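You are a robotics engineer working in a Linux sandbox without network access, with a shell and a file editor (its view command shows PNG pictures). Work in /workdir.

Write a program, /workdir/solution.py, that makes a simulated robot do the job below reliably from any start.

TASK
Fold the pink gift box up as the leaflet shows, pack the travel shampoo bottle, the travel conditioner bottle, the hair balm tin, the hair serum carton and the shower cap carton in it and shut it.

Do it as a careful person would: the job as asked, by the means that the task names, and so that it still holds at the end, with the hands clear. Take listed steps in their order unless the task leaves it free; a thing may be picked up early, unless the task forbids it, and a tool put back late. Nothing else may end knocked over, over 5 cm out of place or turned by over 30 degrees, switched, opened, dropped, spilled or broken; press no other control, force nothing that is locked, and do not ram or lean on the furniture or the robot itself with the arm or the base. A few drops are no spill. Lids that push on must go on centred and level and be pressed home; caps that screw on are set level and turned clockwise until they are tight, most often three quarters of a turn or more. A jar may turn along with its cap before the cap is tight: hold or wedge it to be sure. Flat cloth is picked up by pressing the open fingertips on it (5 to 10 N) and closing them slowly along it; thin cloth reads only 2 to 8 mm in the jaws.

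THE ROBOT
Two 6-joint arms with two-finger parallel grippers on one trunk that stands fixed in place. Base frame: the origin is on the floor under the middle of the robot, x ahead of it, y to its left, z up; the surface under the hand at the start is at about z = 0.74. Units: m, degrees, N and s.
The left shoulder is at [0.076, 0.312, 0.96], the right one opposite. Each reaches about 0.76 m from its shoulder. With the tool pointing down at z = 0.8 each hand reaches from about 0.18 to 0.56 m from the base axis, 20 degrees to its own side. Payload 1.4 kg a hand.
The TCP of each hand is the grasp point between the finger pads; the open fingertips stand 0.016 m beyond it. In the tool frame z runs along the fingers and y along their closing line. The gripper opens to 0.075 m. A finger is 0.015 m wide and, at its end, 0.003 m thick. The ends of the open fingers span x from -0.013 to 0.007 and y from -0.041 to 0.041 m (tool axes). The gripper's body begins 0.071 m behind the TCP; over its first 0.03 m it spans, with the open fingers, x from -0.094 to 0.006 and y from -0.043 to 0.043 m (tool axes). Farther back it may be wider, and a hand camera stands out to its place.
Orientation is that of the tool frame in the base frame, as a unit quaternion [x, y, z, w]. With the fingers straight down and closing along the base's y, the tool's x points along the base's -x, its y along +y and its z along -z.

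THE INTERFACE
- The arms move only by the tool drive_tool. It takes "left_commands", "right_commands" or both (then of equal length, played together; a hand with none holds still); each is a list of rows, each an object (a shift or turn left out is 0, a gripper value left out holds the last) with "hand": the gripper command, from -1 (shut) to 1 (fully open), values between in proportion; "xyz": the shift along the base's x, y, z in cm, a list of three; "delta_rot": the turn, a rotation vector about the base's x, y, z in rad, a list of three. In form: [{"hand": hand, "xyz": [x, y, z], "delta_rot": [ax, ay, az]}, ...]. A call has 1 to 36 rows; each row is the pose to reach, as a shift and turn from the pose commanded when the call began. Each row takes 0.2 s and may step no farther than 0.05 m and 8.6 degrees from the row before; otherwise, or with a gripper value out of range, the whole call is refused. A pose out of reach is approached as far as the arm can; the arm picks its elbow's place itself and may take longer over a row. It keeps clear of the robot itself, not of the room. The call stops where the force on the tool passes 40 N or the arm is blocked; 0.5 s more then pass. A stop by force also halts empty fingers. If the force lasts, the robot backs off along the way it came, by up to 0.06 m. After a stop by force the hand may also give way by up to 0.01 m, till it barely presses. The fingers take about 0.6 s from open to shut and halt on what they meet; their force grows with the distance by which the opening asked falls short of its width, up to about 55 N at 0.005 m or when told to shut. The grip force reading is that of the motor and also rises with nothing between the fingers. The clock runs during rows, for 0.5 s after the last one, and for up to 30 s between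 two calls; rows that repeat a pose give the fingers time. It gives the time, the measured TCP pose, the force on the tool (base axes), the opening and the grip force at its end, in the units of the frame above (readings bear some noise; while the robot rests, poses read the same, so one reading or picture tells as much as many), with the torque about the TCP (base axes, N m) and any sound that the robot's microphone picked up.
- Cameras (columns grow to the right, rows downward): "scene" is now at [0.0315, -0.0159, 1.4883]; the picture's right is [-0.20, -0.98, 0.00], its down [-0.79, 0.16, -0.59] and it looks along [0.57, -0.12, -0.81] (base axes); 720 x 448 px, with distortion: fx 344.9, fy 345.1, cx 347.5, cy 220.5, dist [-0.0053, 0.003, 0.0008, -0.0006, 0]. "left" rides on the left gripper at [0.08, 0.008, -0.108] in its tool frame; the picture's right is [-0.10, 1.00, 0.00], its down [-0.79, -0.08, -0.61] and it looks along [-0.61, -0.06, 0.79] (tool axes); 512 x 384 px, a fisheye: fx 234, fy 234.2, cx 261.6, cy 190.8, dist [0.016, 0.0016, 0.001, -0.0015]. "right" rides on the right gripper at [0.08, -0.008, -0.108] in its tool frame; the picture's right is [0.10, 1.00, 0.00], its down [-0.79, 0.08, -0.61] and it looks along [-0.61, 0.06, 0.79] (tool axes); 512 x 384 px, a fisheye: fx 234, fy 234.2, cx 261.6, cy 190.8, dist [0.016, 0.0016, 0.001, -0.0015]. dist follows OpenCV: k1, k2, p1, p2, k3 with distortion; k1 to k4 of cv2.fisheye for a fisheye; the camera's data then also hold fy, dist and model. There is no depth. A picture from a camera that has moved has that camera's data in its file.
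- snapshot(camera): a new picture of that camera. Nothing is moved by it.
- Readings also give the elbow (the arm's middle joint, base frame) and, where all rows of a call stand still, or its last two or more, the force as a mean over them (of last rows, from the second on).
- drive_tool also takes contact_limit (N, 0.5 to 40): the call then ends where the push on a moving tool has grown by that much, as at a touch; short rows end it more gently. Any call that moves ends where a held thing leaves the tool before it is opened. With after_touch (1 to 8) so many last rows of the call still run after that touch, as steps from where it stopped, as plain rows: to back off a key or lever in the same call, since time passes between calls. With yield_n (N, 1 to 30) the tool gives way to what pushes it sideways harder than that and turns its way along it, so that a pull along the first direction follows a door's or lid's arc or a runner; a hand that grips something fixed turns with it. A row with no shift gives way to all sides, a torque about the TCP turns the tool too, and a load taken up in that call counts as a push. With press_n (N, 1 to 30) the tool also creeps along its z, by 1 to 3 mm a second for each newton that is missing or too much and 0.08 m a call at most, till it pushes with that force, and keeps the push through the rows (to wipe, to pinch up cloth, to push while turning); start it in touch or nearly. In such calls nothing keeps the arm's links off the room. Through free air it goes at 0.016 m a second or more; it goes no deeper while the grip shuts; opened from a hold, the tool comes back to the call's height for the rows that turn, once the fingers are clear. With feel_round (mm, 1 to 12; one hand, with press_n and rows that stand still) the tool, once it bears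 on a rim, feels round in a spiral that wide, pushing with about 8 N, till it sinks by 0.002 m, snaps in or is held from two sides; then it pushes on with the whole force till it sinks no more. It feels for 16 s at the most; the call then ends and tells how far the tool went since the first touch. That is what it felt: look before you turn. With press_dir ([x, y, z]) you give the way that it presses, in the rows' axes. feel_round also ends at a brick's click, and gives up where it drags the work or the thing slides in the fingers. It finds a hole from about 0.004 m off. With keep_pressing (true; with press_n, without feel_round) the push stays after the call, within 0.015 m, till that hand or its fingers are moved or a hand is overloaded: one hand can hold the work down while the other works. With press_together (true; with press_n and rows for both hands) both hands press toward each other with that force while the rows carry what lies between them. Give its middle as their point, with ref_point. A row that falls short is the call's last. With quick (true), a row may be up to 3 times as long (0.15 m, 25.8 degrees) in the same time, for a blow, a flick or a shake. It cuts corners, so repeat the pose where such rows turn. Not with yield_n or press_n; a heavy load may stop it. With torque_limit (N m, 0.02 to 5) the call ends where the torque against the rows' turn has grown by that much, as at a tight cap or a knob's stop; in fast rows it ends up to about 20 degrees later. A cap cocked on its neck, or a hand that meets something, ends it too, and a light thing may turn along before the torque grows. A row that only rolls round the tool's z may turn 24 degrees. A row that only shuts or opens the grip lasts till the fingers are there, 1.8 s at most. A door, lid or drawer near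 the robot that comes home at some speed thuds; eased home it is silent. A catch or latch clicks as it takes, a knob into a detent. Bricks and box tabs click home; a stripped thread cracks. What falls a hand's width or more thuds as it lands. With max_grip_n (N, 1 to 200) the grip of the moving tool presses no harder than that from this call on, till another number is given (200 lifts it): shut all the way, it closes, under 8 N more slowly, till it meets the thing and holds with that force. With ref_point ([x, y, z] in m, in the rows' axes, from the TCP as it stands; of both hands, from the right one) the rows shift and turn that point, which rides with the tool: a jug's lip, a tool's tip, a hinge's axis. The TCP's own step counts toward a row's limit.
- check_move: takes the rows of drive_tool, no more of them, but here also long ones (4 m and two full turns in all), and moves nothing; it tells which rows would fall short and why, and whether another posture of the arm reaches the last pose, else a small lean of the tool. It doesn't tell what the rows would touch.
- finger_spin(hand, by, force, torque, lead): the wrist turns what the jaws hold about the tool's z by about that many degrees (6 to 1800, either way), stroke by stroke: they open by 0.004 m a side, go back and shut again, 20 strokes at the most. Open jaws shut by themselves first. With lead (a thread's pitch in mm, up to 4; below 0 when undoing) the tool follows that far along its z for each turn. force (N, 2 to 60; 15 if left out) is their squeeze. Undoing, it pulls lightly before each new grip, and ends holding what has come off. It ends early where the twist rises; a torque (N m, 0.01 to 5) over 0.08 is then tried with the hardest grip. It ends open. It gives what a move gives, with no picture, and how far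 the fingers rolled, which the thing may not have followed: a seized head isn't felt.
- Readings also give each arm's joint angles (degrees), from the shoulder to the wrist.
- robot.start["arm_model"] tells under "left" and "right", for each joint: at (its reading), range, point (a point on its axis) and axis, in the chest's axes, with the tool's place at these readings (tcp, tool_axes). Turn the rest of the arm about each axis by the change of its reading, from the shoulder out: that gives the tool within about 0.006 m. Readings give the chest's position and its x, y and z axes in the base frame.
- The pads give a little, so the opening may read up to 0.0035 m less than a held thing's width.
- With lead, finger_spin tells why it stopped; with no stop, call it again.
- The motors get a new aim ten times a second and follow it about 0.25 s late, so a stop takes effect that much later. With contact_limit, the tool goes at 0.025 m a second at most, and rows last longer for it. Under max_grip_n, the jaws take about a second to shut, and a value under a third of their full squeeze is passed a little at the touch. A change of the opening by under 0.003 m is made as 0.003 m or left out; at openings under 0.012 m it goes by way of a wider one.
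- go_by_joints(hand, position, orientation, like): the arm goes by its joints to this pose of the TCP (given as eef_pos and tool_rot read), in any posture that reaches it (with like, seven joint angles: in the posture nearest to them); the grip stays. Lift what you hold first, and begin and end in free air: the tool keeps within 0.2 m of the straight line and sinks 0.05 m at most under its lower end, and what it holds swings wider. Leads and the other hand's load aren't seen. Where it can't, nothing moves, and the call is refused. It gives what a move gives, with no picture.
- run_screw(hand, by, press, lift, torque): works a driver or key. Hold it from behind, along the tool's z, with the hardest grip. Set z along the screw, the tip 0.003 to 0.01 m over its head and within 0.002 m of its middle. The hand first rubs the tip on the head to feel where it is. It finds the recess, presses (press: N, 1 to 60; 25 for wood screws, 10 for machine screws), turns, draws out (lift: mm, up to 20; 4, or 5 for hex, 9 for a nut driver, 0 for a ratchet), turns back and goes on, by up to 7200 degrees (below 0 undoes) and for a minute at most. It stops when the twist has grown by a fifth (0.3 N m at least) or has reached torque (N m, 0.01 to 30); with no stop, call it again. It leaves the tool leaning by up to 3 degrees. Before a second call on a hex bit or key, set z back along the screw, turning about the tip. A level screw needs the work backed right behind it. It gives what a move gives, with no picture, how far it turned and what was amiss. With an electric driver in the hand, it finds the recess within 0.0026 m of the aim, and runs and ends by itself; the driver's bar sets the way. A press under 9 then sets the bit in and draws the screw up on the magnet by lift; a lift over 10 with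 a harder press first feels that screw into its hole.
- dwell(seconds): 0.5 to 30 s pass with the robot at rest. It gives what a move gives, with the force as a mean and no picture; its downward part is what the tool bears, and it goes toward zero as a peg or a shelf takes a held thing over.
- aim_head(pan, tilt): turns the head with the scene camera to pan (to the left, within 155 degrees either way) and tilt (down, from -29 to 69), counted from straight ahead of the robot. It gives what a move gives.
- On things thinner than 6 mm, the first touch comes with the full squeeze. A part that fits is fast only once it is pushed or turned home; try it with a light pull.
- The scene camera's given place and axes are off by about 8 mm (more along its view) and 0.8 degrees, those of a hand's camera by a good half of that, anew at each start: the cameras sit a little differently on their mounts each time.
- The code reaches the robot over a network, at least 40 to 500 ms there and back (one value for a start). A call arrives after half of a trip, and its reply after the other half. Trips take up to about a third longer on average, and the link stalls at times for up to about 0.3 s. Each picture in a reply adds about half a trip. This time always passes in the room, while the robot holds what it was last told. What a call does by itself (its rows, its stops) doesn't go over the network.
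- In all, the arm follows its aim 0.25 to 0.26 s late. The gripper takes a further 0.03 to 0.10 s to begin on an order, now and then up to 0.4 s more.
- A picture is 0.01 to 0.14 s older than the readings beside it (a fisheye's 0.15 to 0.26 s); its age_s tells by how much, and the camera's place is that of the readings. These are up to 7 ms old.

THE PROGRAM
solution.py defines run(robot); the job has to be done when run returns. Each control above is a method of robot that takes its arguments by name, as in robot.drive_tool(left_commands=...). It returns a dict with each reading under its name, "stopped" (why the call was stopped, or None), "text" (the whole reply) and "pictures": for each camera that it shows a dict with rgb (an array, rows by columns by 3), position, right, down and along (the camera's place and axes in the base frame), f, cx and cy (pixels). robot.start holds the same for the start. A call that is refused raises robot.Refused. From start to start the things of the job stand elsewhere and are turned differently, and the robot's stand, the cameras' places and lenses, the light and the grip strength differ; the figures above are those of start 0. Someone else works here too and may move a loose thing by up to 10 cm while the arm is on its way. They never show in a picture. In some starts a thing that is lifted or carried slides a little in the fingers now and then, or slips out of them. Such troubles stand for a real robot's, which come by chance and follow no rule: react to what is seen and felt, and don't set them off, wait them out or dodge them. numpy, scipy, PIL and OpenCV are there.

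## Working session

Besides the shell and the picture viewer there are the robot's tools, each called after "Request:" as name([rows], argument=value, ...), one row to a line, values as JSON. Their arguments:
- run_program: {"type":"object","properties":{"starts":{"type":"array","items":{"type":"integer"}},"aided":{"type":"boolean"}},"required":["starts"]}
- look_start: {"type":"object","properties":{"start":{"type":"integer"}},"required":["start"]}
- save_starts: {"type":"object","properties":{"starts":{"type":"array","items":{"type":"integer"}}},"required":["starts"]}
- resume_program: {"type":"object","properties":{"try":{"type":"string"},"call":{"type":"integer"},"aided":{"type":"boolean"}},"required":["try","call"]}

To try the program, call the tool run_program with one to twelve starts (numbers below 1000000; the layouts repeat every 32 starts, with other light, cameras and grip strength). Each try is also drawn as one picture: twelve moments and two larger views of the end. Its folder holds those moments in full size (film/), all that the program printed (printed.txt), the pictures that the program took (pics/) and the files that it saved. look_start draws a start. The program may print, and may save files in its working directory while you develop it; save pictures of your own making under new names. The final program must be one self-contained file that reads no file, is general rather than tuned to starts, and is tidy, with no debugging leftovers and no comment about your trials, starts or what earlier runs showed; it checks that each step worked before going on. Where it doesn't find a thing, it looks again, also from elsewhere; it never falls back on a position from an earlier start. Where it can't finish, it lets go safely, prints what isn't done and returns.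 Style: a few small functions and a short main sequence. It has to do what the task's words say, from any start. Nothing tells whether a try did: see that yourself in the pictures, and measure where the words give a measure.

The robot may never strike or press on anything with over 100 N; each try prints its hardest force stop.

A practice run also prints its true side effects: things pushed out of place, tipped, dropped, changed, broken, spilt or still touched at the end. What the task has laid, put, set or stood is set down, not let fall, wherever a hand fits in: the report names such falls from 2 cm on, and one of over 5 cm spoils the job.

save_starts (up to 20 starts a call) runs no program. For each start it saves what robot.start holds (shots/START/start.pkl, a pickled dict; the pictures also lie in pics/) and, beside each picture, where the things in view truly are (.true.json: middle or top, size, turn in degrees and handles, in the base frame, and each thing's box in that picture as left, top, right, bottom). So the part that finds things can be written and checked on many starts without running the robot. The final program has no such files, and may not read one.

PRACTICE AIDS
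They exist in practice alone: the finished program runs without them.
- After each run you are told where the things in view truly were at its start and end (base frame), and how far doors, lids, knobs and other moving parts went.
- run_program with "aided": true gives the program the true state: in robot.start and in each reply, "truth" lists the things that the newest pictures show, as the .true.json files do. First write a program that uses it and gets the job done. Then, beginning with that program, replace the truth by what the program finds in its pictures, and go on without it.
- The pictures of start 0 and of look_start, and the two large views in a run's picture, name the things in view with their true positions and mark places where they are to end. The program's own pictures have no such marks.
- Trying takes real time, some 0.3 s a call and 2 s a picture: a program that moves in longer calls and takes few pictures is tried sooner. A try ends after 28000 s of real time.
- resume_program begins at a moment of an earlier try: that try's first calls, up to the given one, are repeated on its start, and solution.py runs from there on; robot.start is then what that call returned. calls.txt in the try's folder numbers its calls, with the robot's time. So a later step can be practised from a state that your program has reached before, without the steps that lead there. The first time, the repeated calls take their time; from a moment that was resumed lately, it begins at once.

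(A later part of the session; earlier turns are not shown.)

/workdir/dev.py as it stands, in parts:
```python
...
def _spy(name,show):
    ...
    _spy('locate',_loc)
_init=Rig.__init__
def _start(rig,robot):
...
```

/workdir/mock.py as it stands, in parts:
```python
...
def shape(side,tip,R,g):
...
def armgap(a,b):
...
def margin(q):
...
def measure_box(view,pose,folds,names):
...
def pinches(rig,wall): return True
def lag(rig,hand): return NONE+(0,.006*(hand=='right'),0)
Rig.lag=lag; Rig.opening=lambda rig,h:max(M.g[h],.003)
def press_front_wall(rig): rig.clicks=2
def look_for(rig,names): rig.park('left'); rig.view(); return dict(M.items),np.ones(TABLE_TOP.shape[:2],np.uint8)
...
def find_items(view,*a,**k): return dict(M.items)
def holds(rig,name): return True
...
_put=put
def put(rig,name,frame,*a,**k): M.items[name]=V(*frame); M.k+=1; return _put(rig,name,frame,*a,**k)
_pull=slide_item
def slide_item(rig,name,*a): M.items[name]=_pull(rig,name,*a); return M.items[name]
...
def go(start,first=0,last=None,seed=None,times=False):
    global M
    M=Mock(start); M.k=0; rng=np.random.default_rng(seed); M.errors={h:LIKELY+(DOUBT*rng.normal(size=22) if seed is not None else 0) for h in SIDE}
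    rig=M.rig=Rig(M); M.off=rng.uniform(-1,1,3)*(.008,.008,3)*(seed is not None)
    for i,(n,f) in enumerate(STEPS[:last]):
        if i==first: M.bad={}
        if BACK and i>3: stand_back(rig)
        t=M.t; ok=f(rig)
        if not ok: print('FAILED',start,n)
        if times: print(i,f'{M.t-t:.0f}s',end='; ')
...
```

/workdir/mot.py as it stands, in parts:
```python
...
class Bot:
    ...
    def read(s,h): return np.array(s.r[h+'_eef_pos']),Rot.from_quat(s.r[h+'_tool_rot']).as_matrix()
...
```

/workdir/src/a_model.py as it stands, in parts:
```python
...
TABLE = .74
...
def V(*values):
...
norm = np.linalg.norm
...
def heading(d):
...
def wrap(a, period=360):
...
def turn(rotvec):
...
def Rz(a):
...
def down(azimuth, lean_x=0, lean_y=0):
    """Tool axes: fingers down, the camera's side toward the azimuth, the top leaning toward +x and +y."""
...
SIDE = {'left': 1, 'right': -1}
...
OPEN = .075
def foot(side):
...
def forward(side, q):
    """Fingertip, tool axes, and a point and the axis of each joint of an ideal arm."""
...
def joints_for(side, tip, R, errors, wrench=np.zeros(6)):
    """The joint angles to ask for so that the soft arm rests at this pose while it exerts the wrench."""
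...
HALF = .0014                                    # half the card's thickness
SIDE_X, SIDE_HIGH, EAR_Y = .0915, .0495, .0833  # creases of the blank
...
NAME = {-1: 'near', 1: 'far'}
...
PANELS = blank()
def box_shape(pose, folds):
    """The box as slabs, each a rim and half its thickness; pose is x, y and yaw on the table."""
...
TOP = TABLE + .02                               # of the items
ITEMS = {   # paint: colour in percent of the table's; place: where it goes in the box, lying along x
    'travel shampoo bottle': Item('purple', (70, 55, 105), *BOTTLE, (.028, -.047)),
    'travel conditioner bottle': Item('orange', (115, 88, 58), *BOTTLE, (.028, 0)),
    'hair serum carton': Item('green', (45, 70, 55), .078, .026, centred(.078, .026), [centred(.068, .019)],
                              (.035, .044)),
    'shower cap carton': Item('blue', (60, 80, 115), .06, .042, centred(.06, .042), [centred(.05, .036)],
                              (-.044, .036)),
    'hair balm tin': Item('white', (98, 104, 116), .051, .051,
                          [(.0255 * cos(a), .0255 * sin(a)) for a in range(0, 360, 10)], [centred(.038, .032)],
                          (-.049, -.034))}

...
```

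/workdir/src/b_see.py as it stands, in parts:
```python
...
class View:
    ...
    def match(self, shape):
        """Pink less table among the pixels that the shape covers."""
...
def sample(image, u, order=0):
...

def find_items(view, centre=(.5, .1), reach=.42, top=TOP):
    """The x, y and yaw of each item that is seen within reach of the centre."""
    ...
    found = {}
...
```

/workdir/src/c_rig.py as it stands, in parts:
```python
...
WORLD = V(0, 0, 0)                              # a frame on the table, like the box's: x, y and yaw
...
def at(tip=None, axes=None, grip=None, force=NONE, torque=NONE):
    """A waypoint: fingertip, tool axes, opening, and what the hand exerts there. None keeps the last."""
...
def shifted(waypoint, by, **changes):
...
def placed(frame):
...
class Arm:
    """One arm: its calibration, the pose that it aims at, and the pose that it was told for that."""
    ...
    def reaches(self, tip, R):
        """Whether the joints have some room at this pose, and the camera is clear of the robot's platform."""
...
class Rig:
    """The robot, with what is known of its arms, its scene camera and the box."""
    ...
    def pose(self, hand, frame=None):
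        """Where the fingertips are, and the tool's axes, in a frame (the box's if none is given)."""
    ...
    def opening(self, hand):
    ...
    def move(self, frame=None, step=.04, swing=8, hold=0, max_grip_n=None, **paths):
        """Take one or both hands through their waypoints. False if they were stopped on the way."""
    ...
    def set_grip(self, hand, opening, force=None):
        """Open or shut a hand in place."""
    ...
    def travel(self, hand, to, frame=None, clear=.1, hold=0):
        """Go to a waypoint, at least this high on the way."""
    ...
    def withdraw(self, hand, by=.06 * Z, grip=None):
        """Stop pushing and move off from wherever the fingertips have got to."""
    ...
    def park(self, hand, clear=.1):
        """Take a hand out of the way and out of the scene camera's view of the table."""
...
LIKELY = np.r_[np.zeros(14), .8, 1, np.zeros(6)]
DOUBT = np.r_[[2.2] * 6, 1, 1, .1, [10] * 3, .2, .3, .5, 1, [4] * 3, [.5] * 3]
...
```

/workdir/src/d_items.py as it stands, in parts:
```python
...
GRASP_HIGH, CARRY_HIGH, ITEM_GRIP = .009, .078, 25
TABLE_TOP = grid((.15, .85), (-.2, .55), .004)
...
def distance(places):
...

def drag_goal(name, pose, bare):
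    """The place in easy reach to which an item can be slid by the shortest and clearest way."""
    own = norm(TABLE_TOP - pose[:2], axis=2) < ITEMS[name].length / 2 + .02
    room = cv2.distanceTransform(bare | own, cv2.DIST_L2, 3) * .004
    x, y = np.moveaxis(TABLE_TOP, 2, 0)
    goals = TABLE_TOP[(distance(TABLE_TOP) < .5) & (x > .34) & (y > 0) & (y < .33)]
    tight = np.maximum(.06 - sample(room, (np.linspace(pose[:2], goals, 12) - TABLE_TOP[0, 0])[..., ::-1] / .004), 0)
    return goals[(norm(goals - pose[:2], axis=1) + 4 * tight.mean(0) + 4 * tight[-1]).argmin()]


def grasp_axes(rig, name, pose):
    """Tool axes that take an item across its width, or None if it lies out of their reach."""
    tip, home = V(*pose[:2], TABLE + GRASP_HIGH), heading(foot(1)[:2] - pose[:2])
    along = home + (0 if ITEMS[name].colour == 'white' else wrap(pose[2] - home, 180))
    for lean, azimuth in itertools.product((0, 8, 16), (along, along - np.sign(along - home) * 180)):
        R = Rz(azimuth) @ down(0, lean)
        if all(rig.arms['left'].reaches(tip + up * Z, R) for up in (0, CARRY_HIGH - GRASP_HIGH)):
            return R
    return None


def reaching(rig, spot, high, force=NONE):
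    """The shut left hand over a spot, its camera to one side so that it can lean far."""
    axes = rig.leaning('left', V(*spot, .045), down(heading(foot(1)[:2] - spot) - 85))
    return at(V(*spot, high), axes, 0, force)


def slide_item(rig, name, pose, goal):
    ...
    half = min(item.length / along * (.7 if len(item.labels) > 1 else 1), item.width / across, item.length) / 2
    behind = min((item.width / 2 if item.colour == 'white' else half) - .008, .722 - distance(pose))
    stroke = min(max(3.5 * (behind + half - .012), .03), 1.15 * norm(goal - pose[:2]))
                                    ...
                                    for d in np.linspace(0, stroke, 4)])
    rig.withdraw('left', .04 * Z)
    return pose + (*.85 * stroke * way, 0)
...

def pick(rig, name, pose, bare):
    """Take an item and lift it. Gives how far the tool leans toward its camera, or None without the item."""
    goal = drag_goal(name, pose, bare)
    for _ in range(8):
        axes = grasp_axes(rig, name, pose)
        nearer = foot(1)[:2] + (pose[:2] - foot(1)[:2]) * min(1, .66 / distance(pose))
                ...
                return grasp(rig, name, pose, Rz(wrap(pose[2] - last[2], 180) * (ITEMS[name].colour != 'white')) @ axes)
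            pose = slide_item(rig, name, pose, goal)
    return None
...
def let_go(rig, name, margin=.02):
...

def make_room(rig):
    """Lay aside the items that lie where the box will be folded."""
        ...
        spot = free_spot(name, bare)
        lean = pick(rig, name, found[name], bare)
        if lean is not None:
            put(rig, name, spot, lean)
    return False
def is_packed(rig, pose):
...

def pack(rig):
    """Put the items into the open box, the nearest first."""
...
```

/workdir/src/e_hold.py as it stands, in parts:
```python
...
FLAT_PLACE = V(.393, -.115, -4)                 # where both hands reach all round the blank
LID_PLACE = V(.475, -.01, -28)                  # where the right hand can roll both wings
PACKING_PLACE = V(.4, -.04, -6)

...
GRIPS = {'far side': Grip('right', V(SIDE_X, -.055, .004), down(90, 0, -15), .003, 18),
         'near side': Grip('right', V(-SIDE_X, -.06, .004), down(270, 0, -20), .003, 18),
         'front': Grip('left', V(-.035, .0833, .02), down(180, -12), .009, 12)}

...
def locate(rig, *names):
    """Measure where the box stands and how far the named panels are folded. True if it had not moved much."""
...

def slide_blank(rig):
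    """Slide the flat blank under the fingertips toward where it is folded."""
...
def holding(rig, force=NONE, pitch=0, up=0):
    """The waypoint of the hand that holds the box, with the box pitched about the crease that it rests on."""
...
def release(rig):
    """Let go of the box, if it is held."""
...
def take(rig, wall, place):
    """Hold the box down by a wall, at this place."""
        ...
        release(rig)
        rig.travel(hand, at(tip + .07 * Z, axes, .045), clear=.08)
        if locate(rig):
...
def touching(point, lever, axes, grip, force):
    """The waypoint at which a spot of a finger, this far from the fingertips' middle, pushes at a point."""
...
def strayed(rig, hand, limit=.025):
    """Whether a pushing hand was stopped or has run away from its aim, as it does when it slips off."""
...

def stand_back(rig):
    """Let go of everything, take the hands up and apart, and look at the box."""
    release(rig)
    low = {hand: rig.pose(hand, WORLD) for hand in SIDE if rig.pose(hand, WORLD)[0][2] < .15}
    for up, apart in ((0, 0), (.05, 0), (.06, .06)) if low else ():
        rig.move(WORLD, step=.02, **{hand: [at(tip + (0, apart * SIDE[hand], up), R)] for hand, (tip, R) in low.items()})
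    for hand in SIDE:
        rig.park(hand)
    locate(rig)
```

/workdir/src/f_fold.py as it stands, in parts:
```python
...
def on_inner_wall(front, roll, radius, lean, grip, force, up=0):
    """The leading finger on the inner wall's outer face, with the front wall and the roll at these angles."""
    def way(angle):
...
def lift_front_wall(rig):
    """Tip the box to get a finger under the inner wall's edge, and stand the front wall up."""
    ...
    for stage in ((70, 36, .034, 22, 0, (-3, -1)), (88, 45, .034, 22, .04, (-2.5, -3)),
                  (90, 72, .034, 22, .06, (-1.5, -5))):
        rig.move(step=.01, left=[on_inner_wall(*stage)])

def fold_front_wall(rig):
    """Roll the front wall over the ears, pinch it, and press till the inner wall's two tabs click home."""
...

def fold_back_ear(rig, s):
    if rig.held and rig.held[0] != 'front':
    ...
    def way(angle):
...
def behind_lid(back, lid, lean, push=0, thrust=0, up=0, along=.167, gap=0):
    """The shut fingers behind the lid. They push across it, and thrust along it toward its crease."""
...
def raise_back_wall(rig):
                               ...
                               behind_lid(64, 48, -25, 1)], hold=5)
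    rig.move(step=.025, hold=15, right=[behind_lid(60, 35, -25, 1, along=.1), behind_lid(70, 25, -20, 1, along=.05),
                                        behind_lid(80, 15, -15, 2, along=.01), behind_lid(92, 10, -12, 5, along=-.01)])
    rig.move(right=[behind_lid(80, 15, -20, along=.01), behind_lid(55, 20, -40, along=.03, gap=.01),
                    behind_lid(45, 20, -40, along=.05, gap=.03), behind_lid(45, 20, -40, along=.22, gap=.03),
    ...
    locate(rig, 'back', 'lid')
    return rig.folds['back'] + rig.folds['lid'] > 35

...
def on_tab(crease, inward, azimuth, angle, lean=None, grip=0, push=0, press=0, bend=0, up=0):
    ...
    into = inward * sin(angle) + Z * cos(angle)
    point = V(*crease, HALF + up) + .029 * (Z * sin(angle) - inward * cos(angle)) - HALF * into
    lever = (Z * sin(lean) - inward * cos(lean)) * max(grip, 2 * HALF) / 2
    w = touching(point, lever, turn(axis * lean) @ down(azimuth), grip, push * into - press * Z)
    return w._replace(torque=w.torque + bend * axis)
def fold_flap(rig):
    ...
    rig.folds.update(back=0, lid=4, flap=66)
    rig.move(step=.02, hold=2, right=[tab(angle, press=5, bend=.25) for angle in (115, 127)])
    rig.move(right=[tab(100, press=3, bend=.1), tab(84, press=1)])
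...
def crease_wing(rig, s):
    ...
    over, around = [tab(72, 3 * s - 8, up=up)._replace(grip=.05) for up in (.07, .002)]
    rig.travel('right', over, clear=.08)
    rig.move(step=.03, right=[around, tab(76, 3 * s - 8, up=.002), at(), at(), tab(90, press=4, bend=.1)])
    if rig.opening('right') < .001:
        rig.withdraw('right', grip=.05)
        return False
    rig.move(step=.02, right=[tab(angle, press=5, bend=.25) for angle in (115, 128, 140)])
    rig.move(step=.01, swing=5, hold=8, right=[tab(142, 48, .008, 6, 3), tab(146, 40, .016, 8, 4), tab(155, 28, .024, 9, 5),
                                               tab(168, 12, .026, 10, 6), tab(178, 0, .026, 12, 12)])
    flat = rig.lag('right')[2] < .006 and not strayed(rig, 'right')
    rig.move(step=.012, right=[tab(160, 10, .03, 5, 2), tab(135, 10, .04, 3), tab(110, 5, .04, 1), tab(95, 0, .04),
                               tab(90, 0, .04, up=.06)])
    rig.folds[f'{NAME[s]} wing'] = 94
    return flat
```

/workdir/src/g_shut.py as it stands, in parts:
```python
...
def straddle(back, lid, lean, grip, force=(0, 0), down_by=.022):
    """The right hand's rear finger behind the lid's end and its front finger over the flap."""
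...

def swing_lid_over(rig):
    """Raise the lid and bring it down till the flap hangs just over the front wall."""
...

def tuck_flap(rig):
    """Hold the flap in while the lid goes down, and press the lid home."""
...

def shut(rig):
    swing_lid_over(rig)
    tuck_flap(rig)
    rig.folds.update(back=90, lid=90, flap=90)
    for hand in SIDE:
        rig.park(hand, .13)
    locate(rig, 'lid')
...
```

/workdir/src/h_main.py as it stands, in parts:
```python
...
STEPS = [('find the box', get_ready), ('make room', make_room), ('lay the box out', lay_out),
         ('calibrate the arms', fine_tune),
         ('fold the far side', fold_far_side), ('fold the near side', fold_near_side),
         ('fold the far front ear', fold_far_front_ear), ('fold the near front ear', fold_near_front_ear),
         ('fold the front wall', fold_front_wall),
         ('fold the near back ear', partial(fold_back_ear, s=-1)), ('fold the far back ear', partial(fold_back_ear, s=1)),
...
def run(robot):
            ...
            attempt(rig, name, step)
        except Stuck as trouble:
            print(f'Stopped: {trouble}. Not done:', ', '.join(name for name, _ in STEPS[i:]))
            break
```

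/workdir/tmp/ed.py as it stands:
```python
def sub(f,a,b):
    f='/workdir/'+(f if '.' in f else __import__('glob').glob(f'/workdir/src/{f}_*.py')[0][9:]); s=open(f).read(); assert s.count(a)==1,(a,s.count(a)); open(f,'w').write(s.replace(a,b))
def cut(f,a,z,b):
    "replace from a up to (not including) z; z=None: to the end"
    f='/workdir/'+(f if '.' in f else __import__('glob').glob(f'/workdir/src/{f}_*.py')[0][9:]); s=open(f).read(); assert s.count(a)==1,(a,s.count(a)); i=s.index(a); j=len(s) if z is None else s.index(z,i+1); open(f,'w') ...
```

```bash
cd /workdir; cp -r src old/src_068; cat mock_more.py; cat > tmp/e1.py <<'EOF'
import sys; sys.path.insert(0,'/workdir/tmp')
from ed import *
# ---- layout
sub('a',"(.028, -.047)),","(.031, -.051)),")
sub('a',"(.028, 0)),","(.031, -.004)),")
sub('a',"(-.044, .036)),","(-.046, .042)),")
sub('a',"(-.049, -.034))}","(-.05, -.03))}")
# ---- holding
sub('e',"PACKING_PLACE = V(.4, -.04, -6)","PACKING_PLACE = V(.395, -.015, -6)              # where the left hand reaches all of the box's floor")
sub('e',"V(-.035, .0833, .02), down(180, -12), .009, 12)}","V(-.035, EAR_Y, .026), down(180, -12), .009, 12)}")
sub('e',"rig.travel(hand, at(tip + .07 * Z, axes, .045), clear=.08)","rig.travel(hand, at(tip + .07 * Z, axes, .038), clear=.08)")
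sub('e',"def slide_blank(rig):",'''def recognise(rig, *states):
    """Take the one of these sets of folds that suits the picture best, and give its number."""
    view, states = rig.view(), [{**rig.folds, **state} for state in states]
    poses = [measure_box(view, rig.box, state, ())[0] for state in states]
    best = np.argmax([view.match(box_shape(*guess)) for guess in zip(poses, states)])
    rig.box, rig.folds = poses[best], states[best]
    return best


def slide_blank(rig):''')
cut('e',"def stand_back(rig):",None,'''def stand_back(rig):
    """Let go of the box, and take the hands up and apart."""
    release(rig)
    low = {hand: rig.pose(hand, WORLD) for hand in SIDE if rig.pose(hand, WORLD)[0][2] < .15}
    for up, apart in ((0, 0), (.05, 0), (.05, .06)) if low else ():
        rig.move(WORLD, step=.02, **{hand: [at(tip + (0, apart * SIDE[hand], up), R)] for hand, (tip, R) in low.items()})
    for hand in SIDE:
        rig.park(hand)
''')
sub('h',"        stand_back(rig)\n","        stand_back(rig)\n        locate(rig)\n")
sub('h',"""        except Stuck as trouble:
            print(f'Stopped: {trouble}. Not done:', ', '.join(name for name, _ in STEPS[i:]))
""","""        except (Stuck, robot.Refused) as trouble:
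            print(f'Stopped: {trouble}. Not done:', ', '.join(name for name, _ in STEPS[i:]))
            stand_back(rig)
""")
# ---- front wall
cut('f',"def fold_front_wall(rig):","def fold_back_ear",'''def roll_front_wall(rig):
    """Roll the inner wall over the ears and pinch it against the front wall."""
    for stage in ((90, 130, .036, 18, .044, (-1, -7)), (90, 150, .038, 8, .034, (-2, -8)),
                  (90, 155, .04, 0, .028, (-3, -8))):
        rig.move(step=.01, left=[on_inner_wall(*stage)])
    rig.move(hold=3, left=[at(V(0, EAR_Y, .022), grip=0, force=-3 * Y)])
    rolled = pinches(rig, 'front')
    rig.move(left=[at(V(0, EAR_Y, .024))])
    rig.set_grip('left', .03)
    rig.move(left=[at(V(0, EAR_Y, .072), down(180, -8))])
    return rolled


def press_front_wall(rig):
    """Press on the wall's top till the inner wall's two tabs have clicked home."""
    for y in (.079, .071, .087):
        top = V(0, y, .054)
        if rig.clicks < 2:
            rig.move(step=.02, left=[at(top + .02 * Z, down(120, -12), .02), at(top + .006 * Z), at(top, force=-3 * Z)])
            rig.move(left=[at(top, force=-13 * Z)])
            rig.move(left=[at(top), at(top + .025 * Z)])
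    rig.move(left=[at(top + .025 * Z, down(180, -12), .038)])


def fold_front_wall(rig):
    flat, sprung, standing = [dict(front=angle, top=roll, inner=roll) for angle, roll in ((0, 0), (52, 56), (90, 90))]
    take(rig, 'near side', FLAT_PLACE)
    state = recognise(rig, flat, sprung, standing) if 'front' in rig.folds else 0
    rig.folds.update(sprung)
    if state == 0:
        rig.clicks = 0
        lift_front_wall(rig)
    elif state == 1:
        rig.travel('left', at(V(0, .135, .052), down(180, 0, 35), OPEN))
        rig.move(step=.01, left=[at(V(0, .058, .054), force=-3 * Y), on_inner_wall(90, 113, .034, 22, .044, (-3, -4))])
    else:
        rig.travel('left', at(V(0, EAR_Y, .08), down(180, -12), .02), clear=.08)
    if state == 2 or roll_front_wall(rig):
        rig.folds.update(standing)
        press_front_wall(rig)
    if rig.clicks >= 2:
        rig.folds.update({name: 90 for name in PANELS if 'side' in name or 'front' in name})
    return rig.clicks >= 2


''')
sub('f',"""                  (90, 72, .034, 22, .06, (-1.5, -5))):""","""                  (90, 72, .034, 22, .06, (-1.5, -5)), (90, 100, .034, 22, .06, (-1, -6))):""")
# ---- back wall
cut('f',"    rig.move(step=.025, hold=15, right=[behind_lid(60, 35","    rig.move(right=[behind_lid(80, 15, -20",'''    rig.move(right=[behind_lid(52, 30, -35), behind_lid(40, 20, -40, gap=.03), behind_lid(42, 20, -40, along=.05, gap=.03),
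                    behind_lid(55, 20, -40, along=.03)])
    rig.move(step=.02, hold=15, right=[behind_lid(75, 18, -25, 2, along=.02), behind_lid(90, 15, -15, 4, along=.012)])
''')
sub('f',"return rig.folds['back'] + rig.folds['lid'] > 35","return 25 < rig.folds['back'] < 60 and 0 < rig.folds['lid'] < 40")
# ---- flap
sub('f',"rig.move(step=.02, hold=2, right=[tab(angle, press=5, bend=.25) for angle in (115, 127)])",
 "rig.move(step=.01, hold=2, right=[tab(108, bend=.2, up=.005)] + [tab(angle, press=5, bend=.25) for angle in (118, 127)])")
sub('f',"point = V(*crease, HALF + up) + .029 * (Z","point = V(*crease, HALF + up) + .03 * (Z")
# ---- wings
cut('f',"    rig.travel('right', over, clear=.08)",None,'''    rig.travel('right', over, clear=.08)
    if not locate(rig):
        return False
    rig.move(step=.03, right=[over, around, tab(76, 3 * s - 8, up=.002), at(), at(), tab(90, press=4, bend=.1)])
    if rig.opening('right') > .001:
        rig.move(step=.02, right=[tab(angle, press=5, bend=.25) for angle in (115, 128, 140)])
    if rig.opening('right') < .001 or strayed(rig, 'right', .015):
        rig.withdraw('right', grip=.05)
        return False
    more = 0
    for stages in ([(142, 48, .008, 5.5, 9), (146, 40, .016, 6.5, 10)], [(155, 28, .024, 5.5, 11.5)],
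                   [(168, 12, .026, 3.5, 13)], [(178, 0, .026, 1.5, 20)]):
        rig.move(step=.01, swing=5, hold=8 * (stages[0][1] == 0),
                 right=[tab(*stage, push + more, press) for *stage, push, press in stages])
        outward = s * rig.lag('right')[0]
        more = np.clip(more + 120 * outward, -2, 3)
    flat = rig.lag('right')[2] < .006 and abs(outward) < .012
    rig.move(step=.012, right=[tab(160, 10, .03, 2, 6), tab(135, 10, .04, 2, 2), tab(110, 5, .04, 1), tab(95, 0, .04),
                               tab(90, 0, .04, up=.06)])
    rig.folds[f'{NAME[s]} wing'] = 94 if flat else 76
    return flat
''')
sub('f',"w = touching(point, lever, turn(axis * lean) @ down(azimuth), grip, push * into - press * Z)","w = touching(point, lever, turn(axis * lean) @ down(azimuth), grip, push * inward - press * Z)")
# ---- items
cut('d',"def drag_goal(","def reaching(",'''def drag_goal(name, pose, bare):
    """The place in easy reach to which an item can be slid by the shortest and clearest way."""
    own = norm(TABLE_TOP - pose[:2], axis=2) < ITEMS[name].length / 2 + .02
    room = cv2.distanceTransform(bare | own, cv2.DIST_L2, 3) * .004
    x, y = np.moveaxis(TABLE_TOP, 2, 0)
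    goals = TABLE_TOP[(distance(TABLE_TOP) < .46) & (x > .38) & (y > 0) & (y < .33)
                      & (norm(TABLE_TOP - pose[:2], axis=2) > .025)]
    tight = np.maximum(.06 - sample(room, (np.linspace(pose[:2], goals, 12) - TABLE_TOP[0, 0])[..., ::-1] / .004), 0)
    return goals[(norm(goals - pose[:2], axis=1) + 4 * tight.mean(0) + 4 * tight[-1]).argmin()]


def grasp_axes(rig, name, pose, place):
    """Tool axes that take an item across its width and can lay it at the place; None if there are none."""
    def reached(spot, azimuth, lean):
        return all(rig.arms['left'].reaches(V(*spot[:2], TABLE + high), Rz(azimuth) @ down(0, lean))
                   for high in (GRASP_HIGH, CARRY_HIGH))

    home = heading(foot(1)[:2] - pose[:2])
    along = home + wrap(pose[2] - home, 180)
    azimuths = home + V(0, 45, -45) if ITEMS[name].colour == 'white' else (along, along - np.sign(along - home) * 180)
    for lean, azimuth in itertools.product((0, 6, 12, 18, 24), azimuths):
        if reached(pose, azimuth, lean) and reached(place, place[2] + 180, lean):
            return Rz(azimuth) @ down(0, lean)
    return None


''')
cut('d',"    behind = min((item.width / 2","    rig.withdraw('left', .04 * Z)",'''    behind = min(.005 if item.colour == 'white' else half - .011, .722 - distance(pose))
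    stroke = min(max(3.5 * (behind + half - .012), .03), 1.15 * norm(goal - pose[:2]))
    start = pose[:2] - behind * way
    rig.move(WORLD, step=.015, left=[reaching(rig, start, .04), reaching(rig, start, .028),
                                     reaching(rig, start, .02, -4 * Z)])
    if abs(rig.lag('left')[2]) > .009:
        stroke = 0
    else:
        rig.move(WORLD, step=.01, left=[reaching(rig, start + d * way, .02, (*1.5 * way, -4))
                                        for d in np.linspace(0, stroke, 4)])
''')
sub('d',"def pick(rig, name, pose, bare):","def pick(rig, name, pose, bare, place):")
sub('d',"""    goal = drag_goal(name, pose, bare)
    for _ in range(8):
        axes = grasp_axes(rig, name, pose)""","""    bare = bare | (norm(TABLE_TOP - pose[:2], axis=2) < ITEMS[name].length / 2 + .02)
    for _ in range(10):
        axes = grasp_axes(rig, name, pose, place)""")
sub('d',"pose = slide_item(rig, name, pose, goal)","pose = slide_item(rig, name, pose, drag_goal(pose, bare))")
sub('d',"""def drag_goal(name, pose, bare):""","""def drag_goal(pose, bare):""")
sub('d',"""    own = norm(TABLE_TOP - pose[:2], axis=2) < ITEMS[name].length / 2 + .02
    room = cv2.distanceTransform(bare | own, cv2.DIST_L2, 3) * .004""","""    room = cv2.distanceTransform(bare, cv2.DIST_L2, 3) * .004""")
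cut('d',"def put(rig","def make_room",'''def put(rig, name, place, lean, floor=0, margin=.02):
    """Set the held item down at a place, or just beside if it meets something. False if it was lost on the way."""
    for x, y in ((0, 0), (0, .006), (0, -.006), (-.007, 0), (.005, 0), (0, 0)):
        for high, step in ((CARRY_HIGH, .035), (floor + GRASP_HIGH, .015)):
            if holds(rig, name):
                rig.move(place, left=[at(V(x, y, high), down(180, -lean))], step=step, max_grip_n=ITEM_GRIP)
        if not holds(rig, name) or (not rig.stopped and rig.lag('left')[2] < .009):
            break
    carried = holds(rig, name)
    let_go(rig, name, margin)
    return carried


''')
sub('d',"lean = pick(rig, name, found[name], bare)\n        if lean is not None:\n            put(rig, name, spot, lean)","lean = pick(rig, name, found[name], bare, spot)\n        if lean is not None:\n            put(rig, name, spot, lean)")
cut('d',"def pack(rig):",None,'''def place_for(rig, name):
    return rig.box + Rz(rig.box[2]) @ (*ITEMS[name].place, 0)


def pack(rig):
    """Put the items into the open box, the nearest first. One that has slipped from the hand is sought anew."""
    for _ in range(10):
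        left = [name for name in ITEMS if name not in rig.packed]
        found, bare = look_for(rig, left) if left else ({}, None)
        rig.packed.update(name for name in left if name in found and is_packed(rig, found[name]))
        names = [name for name in found if name not in rig.packed]
        if not names:
            break
        name = min(names, key=lambda name: distance(found[name]))
        lean = pick(rig, name, found[name], bare, place_for(rig, name))
        if lean is not None:
            locate(rig)
            if put(rig, name, place_for(rig, name), lean, 2 * HALF, .005):
                rig.packed.add(name)
    return len(rig.packed) == len(ITEMS)
''')
sub('b',"def find_items(view, centre=(.5, .1), reach=.42, top=TOP):","def find_items(view, centre=(.45, .1), reach=.4, top=TOP):")
# ---- shutting
cut('g',"def swing_lid_over(rig):","def tuck_flap",'''def lift_lid(rig):
    """Tip the box to get a finger under the lid that lies flat, and raise it."""
    first = straddle(8, 4, -42, OPEN)
    rig.travel('right', shifted(first, V(0, -.045, .08)))
    rig.move(left=[holding(rig), holding(rig, pitch=-8, up=.002)],
             right=[shifted(first, V(0, -.045, 0)), shifted(first, V(0, -.02, -.005))])
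    rig.move(step=.012, right=[straddle(8, 4, -42, OPEN, (1, 0))])
    rig.move(left=[holding(rig), holding(rig, (0, -1, -12))], right=[straddle(8, 4, -42, OPEN, (1.5, .5))])
    rig.move(step=.025, right=[straddle(30, 10, -42, OPEN, (1.5, .5)), straddle(55, 16, -45, OPEN, (1.2, .3))])


def swing_lid_over(rig):
    """Bring the lid over till the flap hangs just over the front wall. False if it is held up on the way."""
    take(rig, 'front', PACKING_PLACE)
    if rig.folds['back'] < 20:
        lift_lid(rig)
    else:
        locate(rig, 'back', 'lid')
        behind = straddle(rig.folds['back'] - 5, rig.folds['lid'], -45, OPEN)
        rig.travel('right', shifted(behind, -.05 * behind.axes[:, 2]), clear=.2)
        rig.move(step=.02, right=[behind])
    rig.move(step=.025, right=[straddle(72, 20, -52, OPEN, (1, 0)), straddle(84, 20, -55, OPEN, (1.2, 0))])
    rig.move(step=.015, right=[straddle(84, 20, -55, grip, (1.2, 0)) for grip in (.065, .055, .045, .036)]
             + [straddle(87, 21, -30, .036, (1, -3.5))])
    release(rig)
    rig.move(left=[at(V(-.04, .19, .13), down(180, -15, 20), OPEN)])
    for stage in ((32, -24, .036, (.7, -2.5)), (45, -22, .04, (.5, -2)), (58, -25, .04, (0, -2)),
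                  (68, -52, .03, (0, -1.5), .03)):
        rig.move(step=.012, right=[straddle(90, *stage)])
        if strayed(rig, 'right', .03):
            rig.move(step=.015, right=[straddle(88, 24, -30, .04, (.5, -2)), straddle(80, 20, -52, OPEN),
                                       straddle(48, 16, -45, OPEN), straddle(48, 16, -45, OPEN, down_by=-.03)])
            return False
    rig.folds.update(back=90, lid=68)
    locate(rig)
    return True


''')
cut('g',"def shut(rig):",None,'''def shut(rig):
    if swing_lid_over(rig):
        tuck_flap(rig)
    stand_back(rig)
    return recognise(rig, dict(back=90, lid=90, flap=90), dict(back=58, lid=19, flap=65), dict(back=4, lid=4, flap=65)) == 0
''')
sub('mock.py',"def press_front_wall(rig): rig.clicks=2","""_press=press_front_wall
def press_front_wall(rig): _press(rig); rig.clicks=2
def recognise(rig,*states): rig.folds.update(states[0]); return 0""")
sub('dev.py',"_init=Rig.__init__","_spy('recognise',lambda r,rig,*a:f'{r} {a[r]}')\n_init=Rig.__init__")
EOF
python3 tmp/e1.py && time ./mock.py 0:8 -e
```

```text
0 47s; 1 85s; 2 18s; 3 67s; 4 50s; 5 33s; 6 20s; 7 31s; 8 40s; 9 30s; 10 15s; 11 25s; 12 21s; 13 18s; 14 17s; 15 20s; 16 19s; 17 13s; 18 107s; 19 64s; total 739s calls 320 pics 82
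make_room>pick:901 joint l -10 q2 (start 4, 4x)
fold_far_side>lever_blank:1197 joint r 6 q5 (start 0, 2x)
fold_far_side>lever_blank:1199 joint r 8 q5 (start 0, 1x)
fold_far_side>raise_side:1175 joint r 7 q5 (start 0, 1x)
fold_far_side>raise_side:1179 joint r 7 q5 (start 0, 1x)
fold_near_side:1246 blade r 1 far back ear (start 1, 8x)
fold_near_side:1246 gap 12 finger/cam (start 6, 4x)
fold_near_side>raise_side:1159 blade r 1 far back ear (start 1, 8x)
fold_near_side>raise_side:1159 gap -13 finger/cam (start 6, 7x)
fold_near_side>raise_side:1164 blade r 1 far back ear (start 1, 8x)
fold_near_side>raise_side:1164 gap -12 finger/cam (start 6, 8x)
fold_near_side>raise_side:1175 blade r 1 far back ear (start 1, 8x)
fold_near_side>raise_side:1175 gap -17 finger/cam (start 6, 8x)
fold_near_side>raise_side:1179 blade r 1 far back ear (start 1, 8x)
fold_near_side>raise_side:1179 gap 6 wrist/fore (start 7, 6x)
take>release:1063 blade r 1 far back ear (start 1, 8x)
release>set_grip:633 blade r 0 near side (start 2, 8x)
fold_near_front_ear>sweep_ear:1267 blade l 3 near front ear (start 1, 8x)
fold_near_front_ear>sweep_ear:1269 gap -13 cam/wrist (start 4, 4x)
fold_front_wall>lift_front_wall:1307 blade r 1 near side (start 0, 8x)
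fold_front_wall>lift_front_wall:1310 blade r 1 near side (start 1, 8x)
fold_front_wall>roll_front_wall:1321 blade l 1 inner (start 5, 8x)
fold_front_wall>roll_front_wall:1322 blade l 1 inner (start 5, 8x)
fold_front_wall>roll_front_wall:1324 blade l 0 inner (start 4, 8x)
roll_front_wall>set_grip:633 blade l 0 inner (start 4, 8x)
fold_front_wall>press_front_wall:1335 gap -22 wrist/wrist (start 5, 4x)
fold_front_wall>press_front_wall:1336 gap -22 wrist/wrist (start 4, 4x)
fold_front_wall>press_front_wall:1337 gap -27 body/body (start 5, 4x)
fold_back_ear>release:1063 blade r 0 near side (start 2, 8x)
fold_back_ear>sweep_ear:1267 gap -21 wrist/cam (start 5, 6x)
fold_back_ear>sweep_ear:1269 blade r 1 far back ear (start 0, 8x)
fold_back_ear>sweep_ear:1269 gap -21 wrist/cam (start 5, 6x)
fold_back_ear>sweep_ear:1272 gap -21 wrist/cam (start 5, 6x)
fold_flap>set_grip:633 platform r -11  (start 1, 5x)
fold_flap:1461 body r 2 flap (start 7, 8x)
fold_flap:1461 cam r 19 lid (start 2, 8x)
fold_flap:1464 platform r -11  (start 1, 5x)
crease_wing:1479 platform r -8  (start 6, 6x)
swing_lid_over>lift_lid:1532 blade r 2 flap (start 2, 8x)
swing_lid_over>lift_lid:1533 blade r 2 flap (start 4, 8x)
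shut>tuck_flap:1570 gap -27 finger/cam (start 4, 5x)
shut>tuck_flap:1571 gap -17 body/cam (start 4, 4x)
shut>tuck_flap:1576 blade l 1 flap (start 5, 8x)
shut>tuck_flap:1578 blade l 1 flap (start 7, 8x)
shut>tuck_flap:1580 blade l 1 lid (start 1, 8x)
shut>tuck_flap:1581 blade l 1 flap (start 1, 8x)
shut>tuck_flap:1582 blade l 1 lid (start 0, 8x)
get_ready>park:671 joint r 4 q3 (start 7, 2x)
fold_far_side:1225 platform l -20  (start 5, 6x)
fold_far_side>lever_blank:1196 platform l -20  (start 5, 6x)
fold_far_side>lever_blank:1197 gap 4 wrist/cam (start 6, 2x)
fold_far_side>lever_blank:1201 platform l -20  (start 5, 6x)
fold_far_side:1229 joint r 7 q3 (start 1, 1x)
fold_far_side:1230 joint r 5 q3 (start 1, 3x)
fold_far_side:1230 platform l -20  (start 5, 6x)
fold_far_side>raise_side:1179 platform l -20  (start 5, 6x)
fold_far_side:1233 platform l -20  (start 5, 6x)
fold_near_front_ear>take:1087 platform r -10  (start 6, 3x)
fold_front_wall>lift_front_wall:1307 platform r -7  (start 6, 2x)
fold_front_wall>lift_front_wall:1310 platform r -6  (start 6, 2x)
fold_back_ear:1365 platform r 14  (start 1, 1x)
fold_back_ear>sweep_ear:1265 platform r 2  (start 1, 2x)
fold_back_ear>sweep_ear:1266 platform r -19  (start 6, 5x)
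fold_back_ear>sweep_ear:1267 platform r 1  (start 6, 2x)
raise_back_wall:1393 joint r -1 q3 (start 6, 6x)
roll_wing:1420 joint r 0 q5 (start 6, 6x)
roll_wing:1422 joint r -3 q5 (start 6, 6x)
roll_wing:1422 platform r -10  (start 1, 5x)
roll_wing:1423 joint r 7 q5 (start 1, 2x)
roll_wing:1423 platform r 6  (start 6, 2x)
roll_wing:1425 platform r 12  (start 6, 2x)
fold_flap:1466 platform r 6  (start 1, 1x)
crease_wing:1481 joint r 3 q3 (start 1, 4x)
crease_wing:1488 joint r 7 q3 (start 1, 1x)
shut>tuck_flap:1576 platform l -11  (start 5, 5x)
shut>tuck_flap:1578 platform l -15  (start 5, 7x)
shut>tuck_flap:1580 platform l -10  (start 5, 6x)
shut>tuck_flap:1581 platform l -13  (start 5, 5x)
shut>tuck_flap:1582 platform l -9  (start 5, 4x)
get_ready>calibrate:750 joint l 8 q3 (start 2, 1x)
fold_far_side>raise_side:1175 platform l -17  (start 5, 4x)
make_room>pick:901 platform l -9  (start 3, 1x)
pick>grasp:914 platform l -12  (start 3, 1x)
grasp>set_grip:633 platform l -12  (start 3, 1x)
pick>grasp:916 platform l -11  (start 3, 1x)
make_room>put:934 platform l 2  (start 3, 1x)
fold_far_side>lever_blank:1197 platform l -16  (start 5, 3x)
fold_far_side>lever_blank:1199 platform l -11  (start 5, 2x)
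fold_far_side>raise_side:1159 platform l -13  (start 5, 2x)
fold_far_side>raise_side:1164 platform l -15  (start 5, 3x)
fold_back_ear>take:1087 platform l -3  (start 5, 3x)
raise_back_wall:1393 platform l -2  (start 5, 3x)
raise_back_wall:1397 platform l -3  (start 5, 3x)
take>carry:1098 platform l -5  (start 5, 2x)
set_down>release:1063 platform l 10  (start 5, 2x)
release>set_grip:633 platform l 10  (start 5, 2x)
pack>pick:901 platform l 9  (start 5, 2x)
swing_lid_over>take:1087 platform l 3  (start 6, 3x)
swing_lid_over>lift_lid:1533 platform l 4  (start 6, 3x)
shut>tuck_flap:1570 platform l -4  (start 3, 2x)
fold_far_side>raise_side:1175 gap 17 wrist/cam (start 6, 3x)
fold_far_front_ear>sweep_ear:1267 gap 16 finger/cam (start 4, 1x)
fold_far_front_ear>sweep_ear:1269 gap 12 finger/cam (start 4, 2x)
fold_far_front_ear>sweep_ear:1272 gap 19 finger/cam (start 4, 1x)
fold_near_front_ear>take:1083 gap 22 cam/body (start 4, 1x)
fold_near_front_ear>sweep_ear:1267 gap -6 cam/wrist (start 4, 3x)
fold_near_front_ear>sweep_ear:1272 gap -5 cam/wrist (start 4, 3x)
fold_front_wall>press_front_wall:1338 gap -0 wrist/wrist (start 5, 3x)
fold_back_ear>release:1065 gap 15 wrist/body (start 5, 2x)
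fold_back_ear:1365 gap 21 wrist/body (start 5, 2x)
fold_back_ear>sweep_ear:1265 gap 13 wrist/cam (start 4, 1x)
swing_lid_over>release:1065 gap 15 body/finger (start 4, 1x)
shut>tuck_flap:1580 gap 20 wrist/wrist (start 4, 1x)
shut>tuck_flap:1581 gap 21 wrist/wrist (start 4, 2x)
shut>tuck_flap:1582 gap 20 wrist/wrist (start 4, 1x)
calibrate>park:671 platform l 14  (start 5, 1x)
let_go>set_grip:633 platform l 14  (start 5, 1x)
pick>slide_item:879 platform l -20  (start 5, 1x)
pick>slide_item:884 platform l -20  (start 5, 1x)
fine_tune>calibrate:750 platform l 10  (start 5, 1x)
fold_far_side:1221 platform l -7  (start 5, 1x)
fold_near_side:1243 platform l -2  (start 5, 1x)
fold_near_side:1244 platform l -5  (start 5, 1x)
fold_near_side:1246 platform l 1  (start 5, 1x)
release>set_grip:633 gap 23 body/body (start 5, 1x)
fold_near_front_ear>sweep_ear:1266 platform l -1  (start 5, 1x)
fold_back_ear>release:1063 gap 23 body/body (start 5, 1x)
fold_back_ear>take:1085 platform l 7  (start 5, 1x)
take>set_grip:633 platform l 7  (start 5, 2x)
take>carry:1096 platform l 10  (start 5, 1x)
pack>put:934 platform l 14  (start 5, 1x)
swing_lid_over>lift_lid:1530 platform l 10  (start 6, 2x)
fine_tune>calibrate:750 platform r 12  (start 6, 1x)
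fold_far_side>lever_blank:1199 gap 17 wrist/cam (start 6, 1x)
take>set_grip:633 platform r 10  (start 6, 1x)
release>set_grip:633 platform r 14  (start 6, 1x)
fold_near_front_ear>take:1085 platform r 10  (start 6, 1x)
fold_back_ear>release:1063 platform r 14  (start 6, 1x)
fold_back_ear>release:1065 platform r 14  (start 6, 1x)
raise_back_wall:1403 joint r 4 q3 (start 6, 1x)
swing_lid_over>take:1085 platform l 14  (start 6, 1x)
shut>tuck_flap:1571 platform r 8  (start 6, 1x)
shut>tuck_flap:1576 platform r 10  (start 6, 1x)
shut>tuck_flap:1578 platform r 10  (start 6, 1x)
shut>tuck_flap:1581 platform r 12  (start 6, 1x)
shut>tuck_flap:1582 platform r 7  (start 6, 1x)
shut>stand_back:1123 platform r 7  (start 6, 1x)
real	6m16.093s
user	6m3.749s
sys	0m1.704s
```

```bash
cd /workdir; cat > tmp/s1.py <<'EOF'
import sys; sys.argv=['x']; exec(open('/workdir/mock.py').read().split("if __name__")[0])
rng=np.random.default_rng(0); E=[{h:LIKELY+.7*DOUBT*rng.normal(size=22) for h in SIDE} for _ in range(8)]
o,Q=placed(FLAT_PLACE); g=GRIPS['near side']
def sh(h,tip,R,e,grip,w=np.zeros(6)):
    q=joints_for(SIDE[h],o+Q@tip,Q@R,e[h],w); t,M=forward(SIDE[h],q)[:2]; return shape(SIDE[h],t,M,grip),margin(q)[0]
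RS=[sh('right',g.tip,g.axes,e,.002,np.r_[0,0,-18,0,0,0])[0] for e in E]
res=[]
for az in (60,75,90,105,120,135,150,205,220,235,250):
  for lx in (-12,-6,0,6):
    for ly in (0,6,12):
      for x in (-.02,0,.02,.04):
        G=[];J=[]
        for e,r in zip(E,RS):
            for z,f in((.054,-13),(.079,0)):
                s,m=sh('left',V(x,.079,z),down(az,lx,ly),e,.02,np.r_[0,0,f,0,0,0]); G.append(armgap(s,r)[0]*1000); J.append(m)
        res.append((min(min(G)/2,min(J)),az,lx,ly,x,round(min(G)),round(min(J))))
for r in sorted(res,reverse=True)[:14]: print(r[1:])
print([r[1:] for r in res if r[1]==120 and r[3]==0 and r[4]==0])
EOF
time python3 tmp/s1.py
```

```text
(150, -12, 12, 0.04, 77, 38)
(150, -12, 12, 0.02, 69, 41)
(150, -6, 12, 0, 68, 35)
(135, -12, 12, 0.04, 66, 38)
(205, 0, 12, -0.02, 64, 35)
(205, -6, 12, -0.02, 64, 44)
(135, -6, 12, 0.02, 64, 31)
(150, -6, 12, 0.02, 76, 31)
(205, -12, 12, -0.02, 61, 52)
(150, -12, 12, 0, 61, 45)
(205, -12, 12, 0, 61, 49)
(205, -6, 12, 0, 61, 41)
(205, 0, 12, 0, 61, 31)
(150, -6, 12, -0.02, 60, 39)
[(120, -12, 0, 0, 5, 29), (120, -6, 0, 0, 12, 19), (120, 0, 0, 0, 21, -1), (120, 6, 0, 0, 34, -9)]
real	0m42.878s
user	0m37.738s
sys	0m4.907s
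```

```bash
cd /workdir; sed -i 's/for az in (60,75,90,105,120,135,150,205,220,235,250):/for az in (120,135,150,205,215,225,235):/; s/for ly in (0,6,12):/for ly in (0,3):/; s/for lx in (-12,-6,0,6):/for lx in (-15,-10,-5,0):/' tmp/s1.py; python3 tmp/s1.py
```

```text
(150, -15, 3, 0.04, 48, 30)
(150, -10, 3, 0.02, 45, 26)
(205, -5, 3, -0.02, 44, 31)
(205, -15, 3, -0.02, 43, 45)
(205, -10, 3, -0.02, 43, 38)
(205, -10, 3, 0, 43, 36)
(150, -5, 3, 0, 43, 21)
(205, 0, 3, -0.02, 42, 24)
(205, -15, 3, 0, 42, 43)
(205, -5, 3, 0, 40, 28)
(205, -15, 3, 0.02, 40, 40)
(150, -15, 0, 0.04, 39, 25)
(205, -10, 3, 0.02, 39, 32)
(150, -15, 3, 0.02, 39, 34)
[(120, -15, 0, 0, 1, 34), (120, -10, 0, 0, 7, 26), (120, -5, 0, 0, 13, 17), (120, 0, 0, 0, 21, -1)]
```

```bash
cd /workdir; cat > tmp/e2.py <<'EOF'
import sys; sys.path.insert(0,'/workdir/tmp')
from ed import *
sub('f',"top = V(0, y, .054)","top = V(.02, y, .054)")
sub('f',"down(120, -12), .02), at(top + .006","down(150, -10, 2), .01), at(top + .006")
sub('f',"at(top + .025 * Z, down(180, -12), .038)","at(top + .025 * Z, down(180, -12, 5), .038)")
EOF
python3 tmp/e2.py; cat > tmp/s2.py <<'EOF'
import sys; sys.argv=['x']; exec(open('/workdir/mock.py').read().split("if __name__")[0])
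rng=np.random.default_rng(0)
class R: pass
rig=R(); rig.arms={'left':Arm('left')}; bare=np.ones(TABLE_TOP.shape[:2],np.uint8)
import collections; C=collections.Counter(); L=collections.Counter()
for k in range(300):
    rig.arms['left'].errors=LIKELY+.7*DOUBT*rng.normal(size=22); rig.box=PACKING_PLACE+rng.uniform(-1,1,3)*(.012,.012,3.6)
    name=list(ITEMS)[k%5]; p=V(rng.uniform(.28,.6),rng.uniform(.16,.42),rng.uniform(-180,180))
    if k%2: p=V(rng.uniform(.3,.5),rng.uniform(.19,.33),-90)
    p0=p.copy(); place=place_for(rig,name)
    for n in range(10):
        A=grasp_axes(rig,name,p,place)
        if A is not None: L[ITEMS[name].colour,round(-np.degrees(np.arcsin(A[2,0])))]+=1; break
        g=drag_goal(p,bare); d=g-p[:2]; p=p+(*d*min(1,.045/norm(d)),0)
    C[k%2,n]+=1
    if n>4: print(name,p0*(1000,1000,1),p*(1000,1000,1),n)
print(sorted(C.items())); print(sorted(L.items()))
EOF
time python3 tmp/s2.py
```

```text
[((0, 0), 126), ((0, 1), 21), ((0, 2), 3), ((1, 0), 150)]
[(('blue', 0), 53), (('blue', 6), 5), (('blue', 12), 2), (('green', 0), 43), (('green', 6), 12), (('green', 18), 3), (('green', 24), 2), (('orange', 0), 4), (('orange', 6), 43), (('orange', 12), 11), (('orange', 24), 2), (('purple', 6), 2), (('purple', 12), 34), (('purple', 18), 24), (('white', 0), 56), (('white', 6), 4)]
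real	0m5.717s
user	0m5.450s
sys	0m0.283s
```

```bash
cd /workdir; time ./mock.py 1 -s 8 -k .5 | grep -v blade; ./mk
```

```text
0 46s; 1 78s; 2 27s; 3 67s; 4 50s; 5 33s; 6 20s; 7 31s; 8 38s; 9 30s; 10 15s; 11 25s; 12 21s; 13 18s; 14 17s; 15 20s; 16 19s; 17 13s; 18 126s; 19 64s; total 759s calls 328 pics 85
fold_back_ear>sweep_ear:1266 platform r 7  
fold_back_ear>sweep_ear:1267 gap 11 wrist/cam 
fold_back_ear>sweep_ear:1272 gap 10 wrist/cam 
roll_wing:1422 joint r 3 q5 
fold_flap:1461 body r 2 flap 
shut>tuck_flap:1570 gap 11 finger/cam 
shut>tuck_flap:1578 platform l 7  
real	0m47.242s
user	0m46.460s
sys	0m0.326s
```

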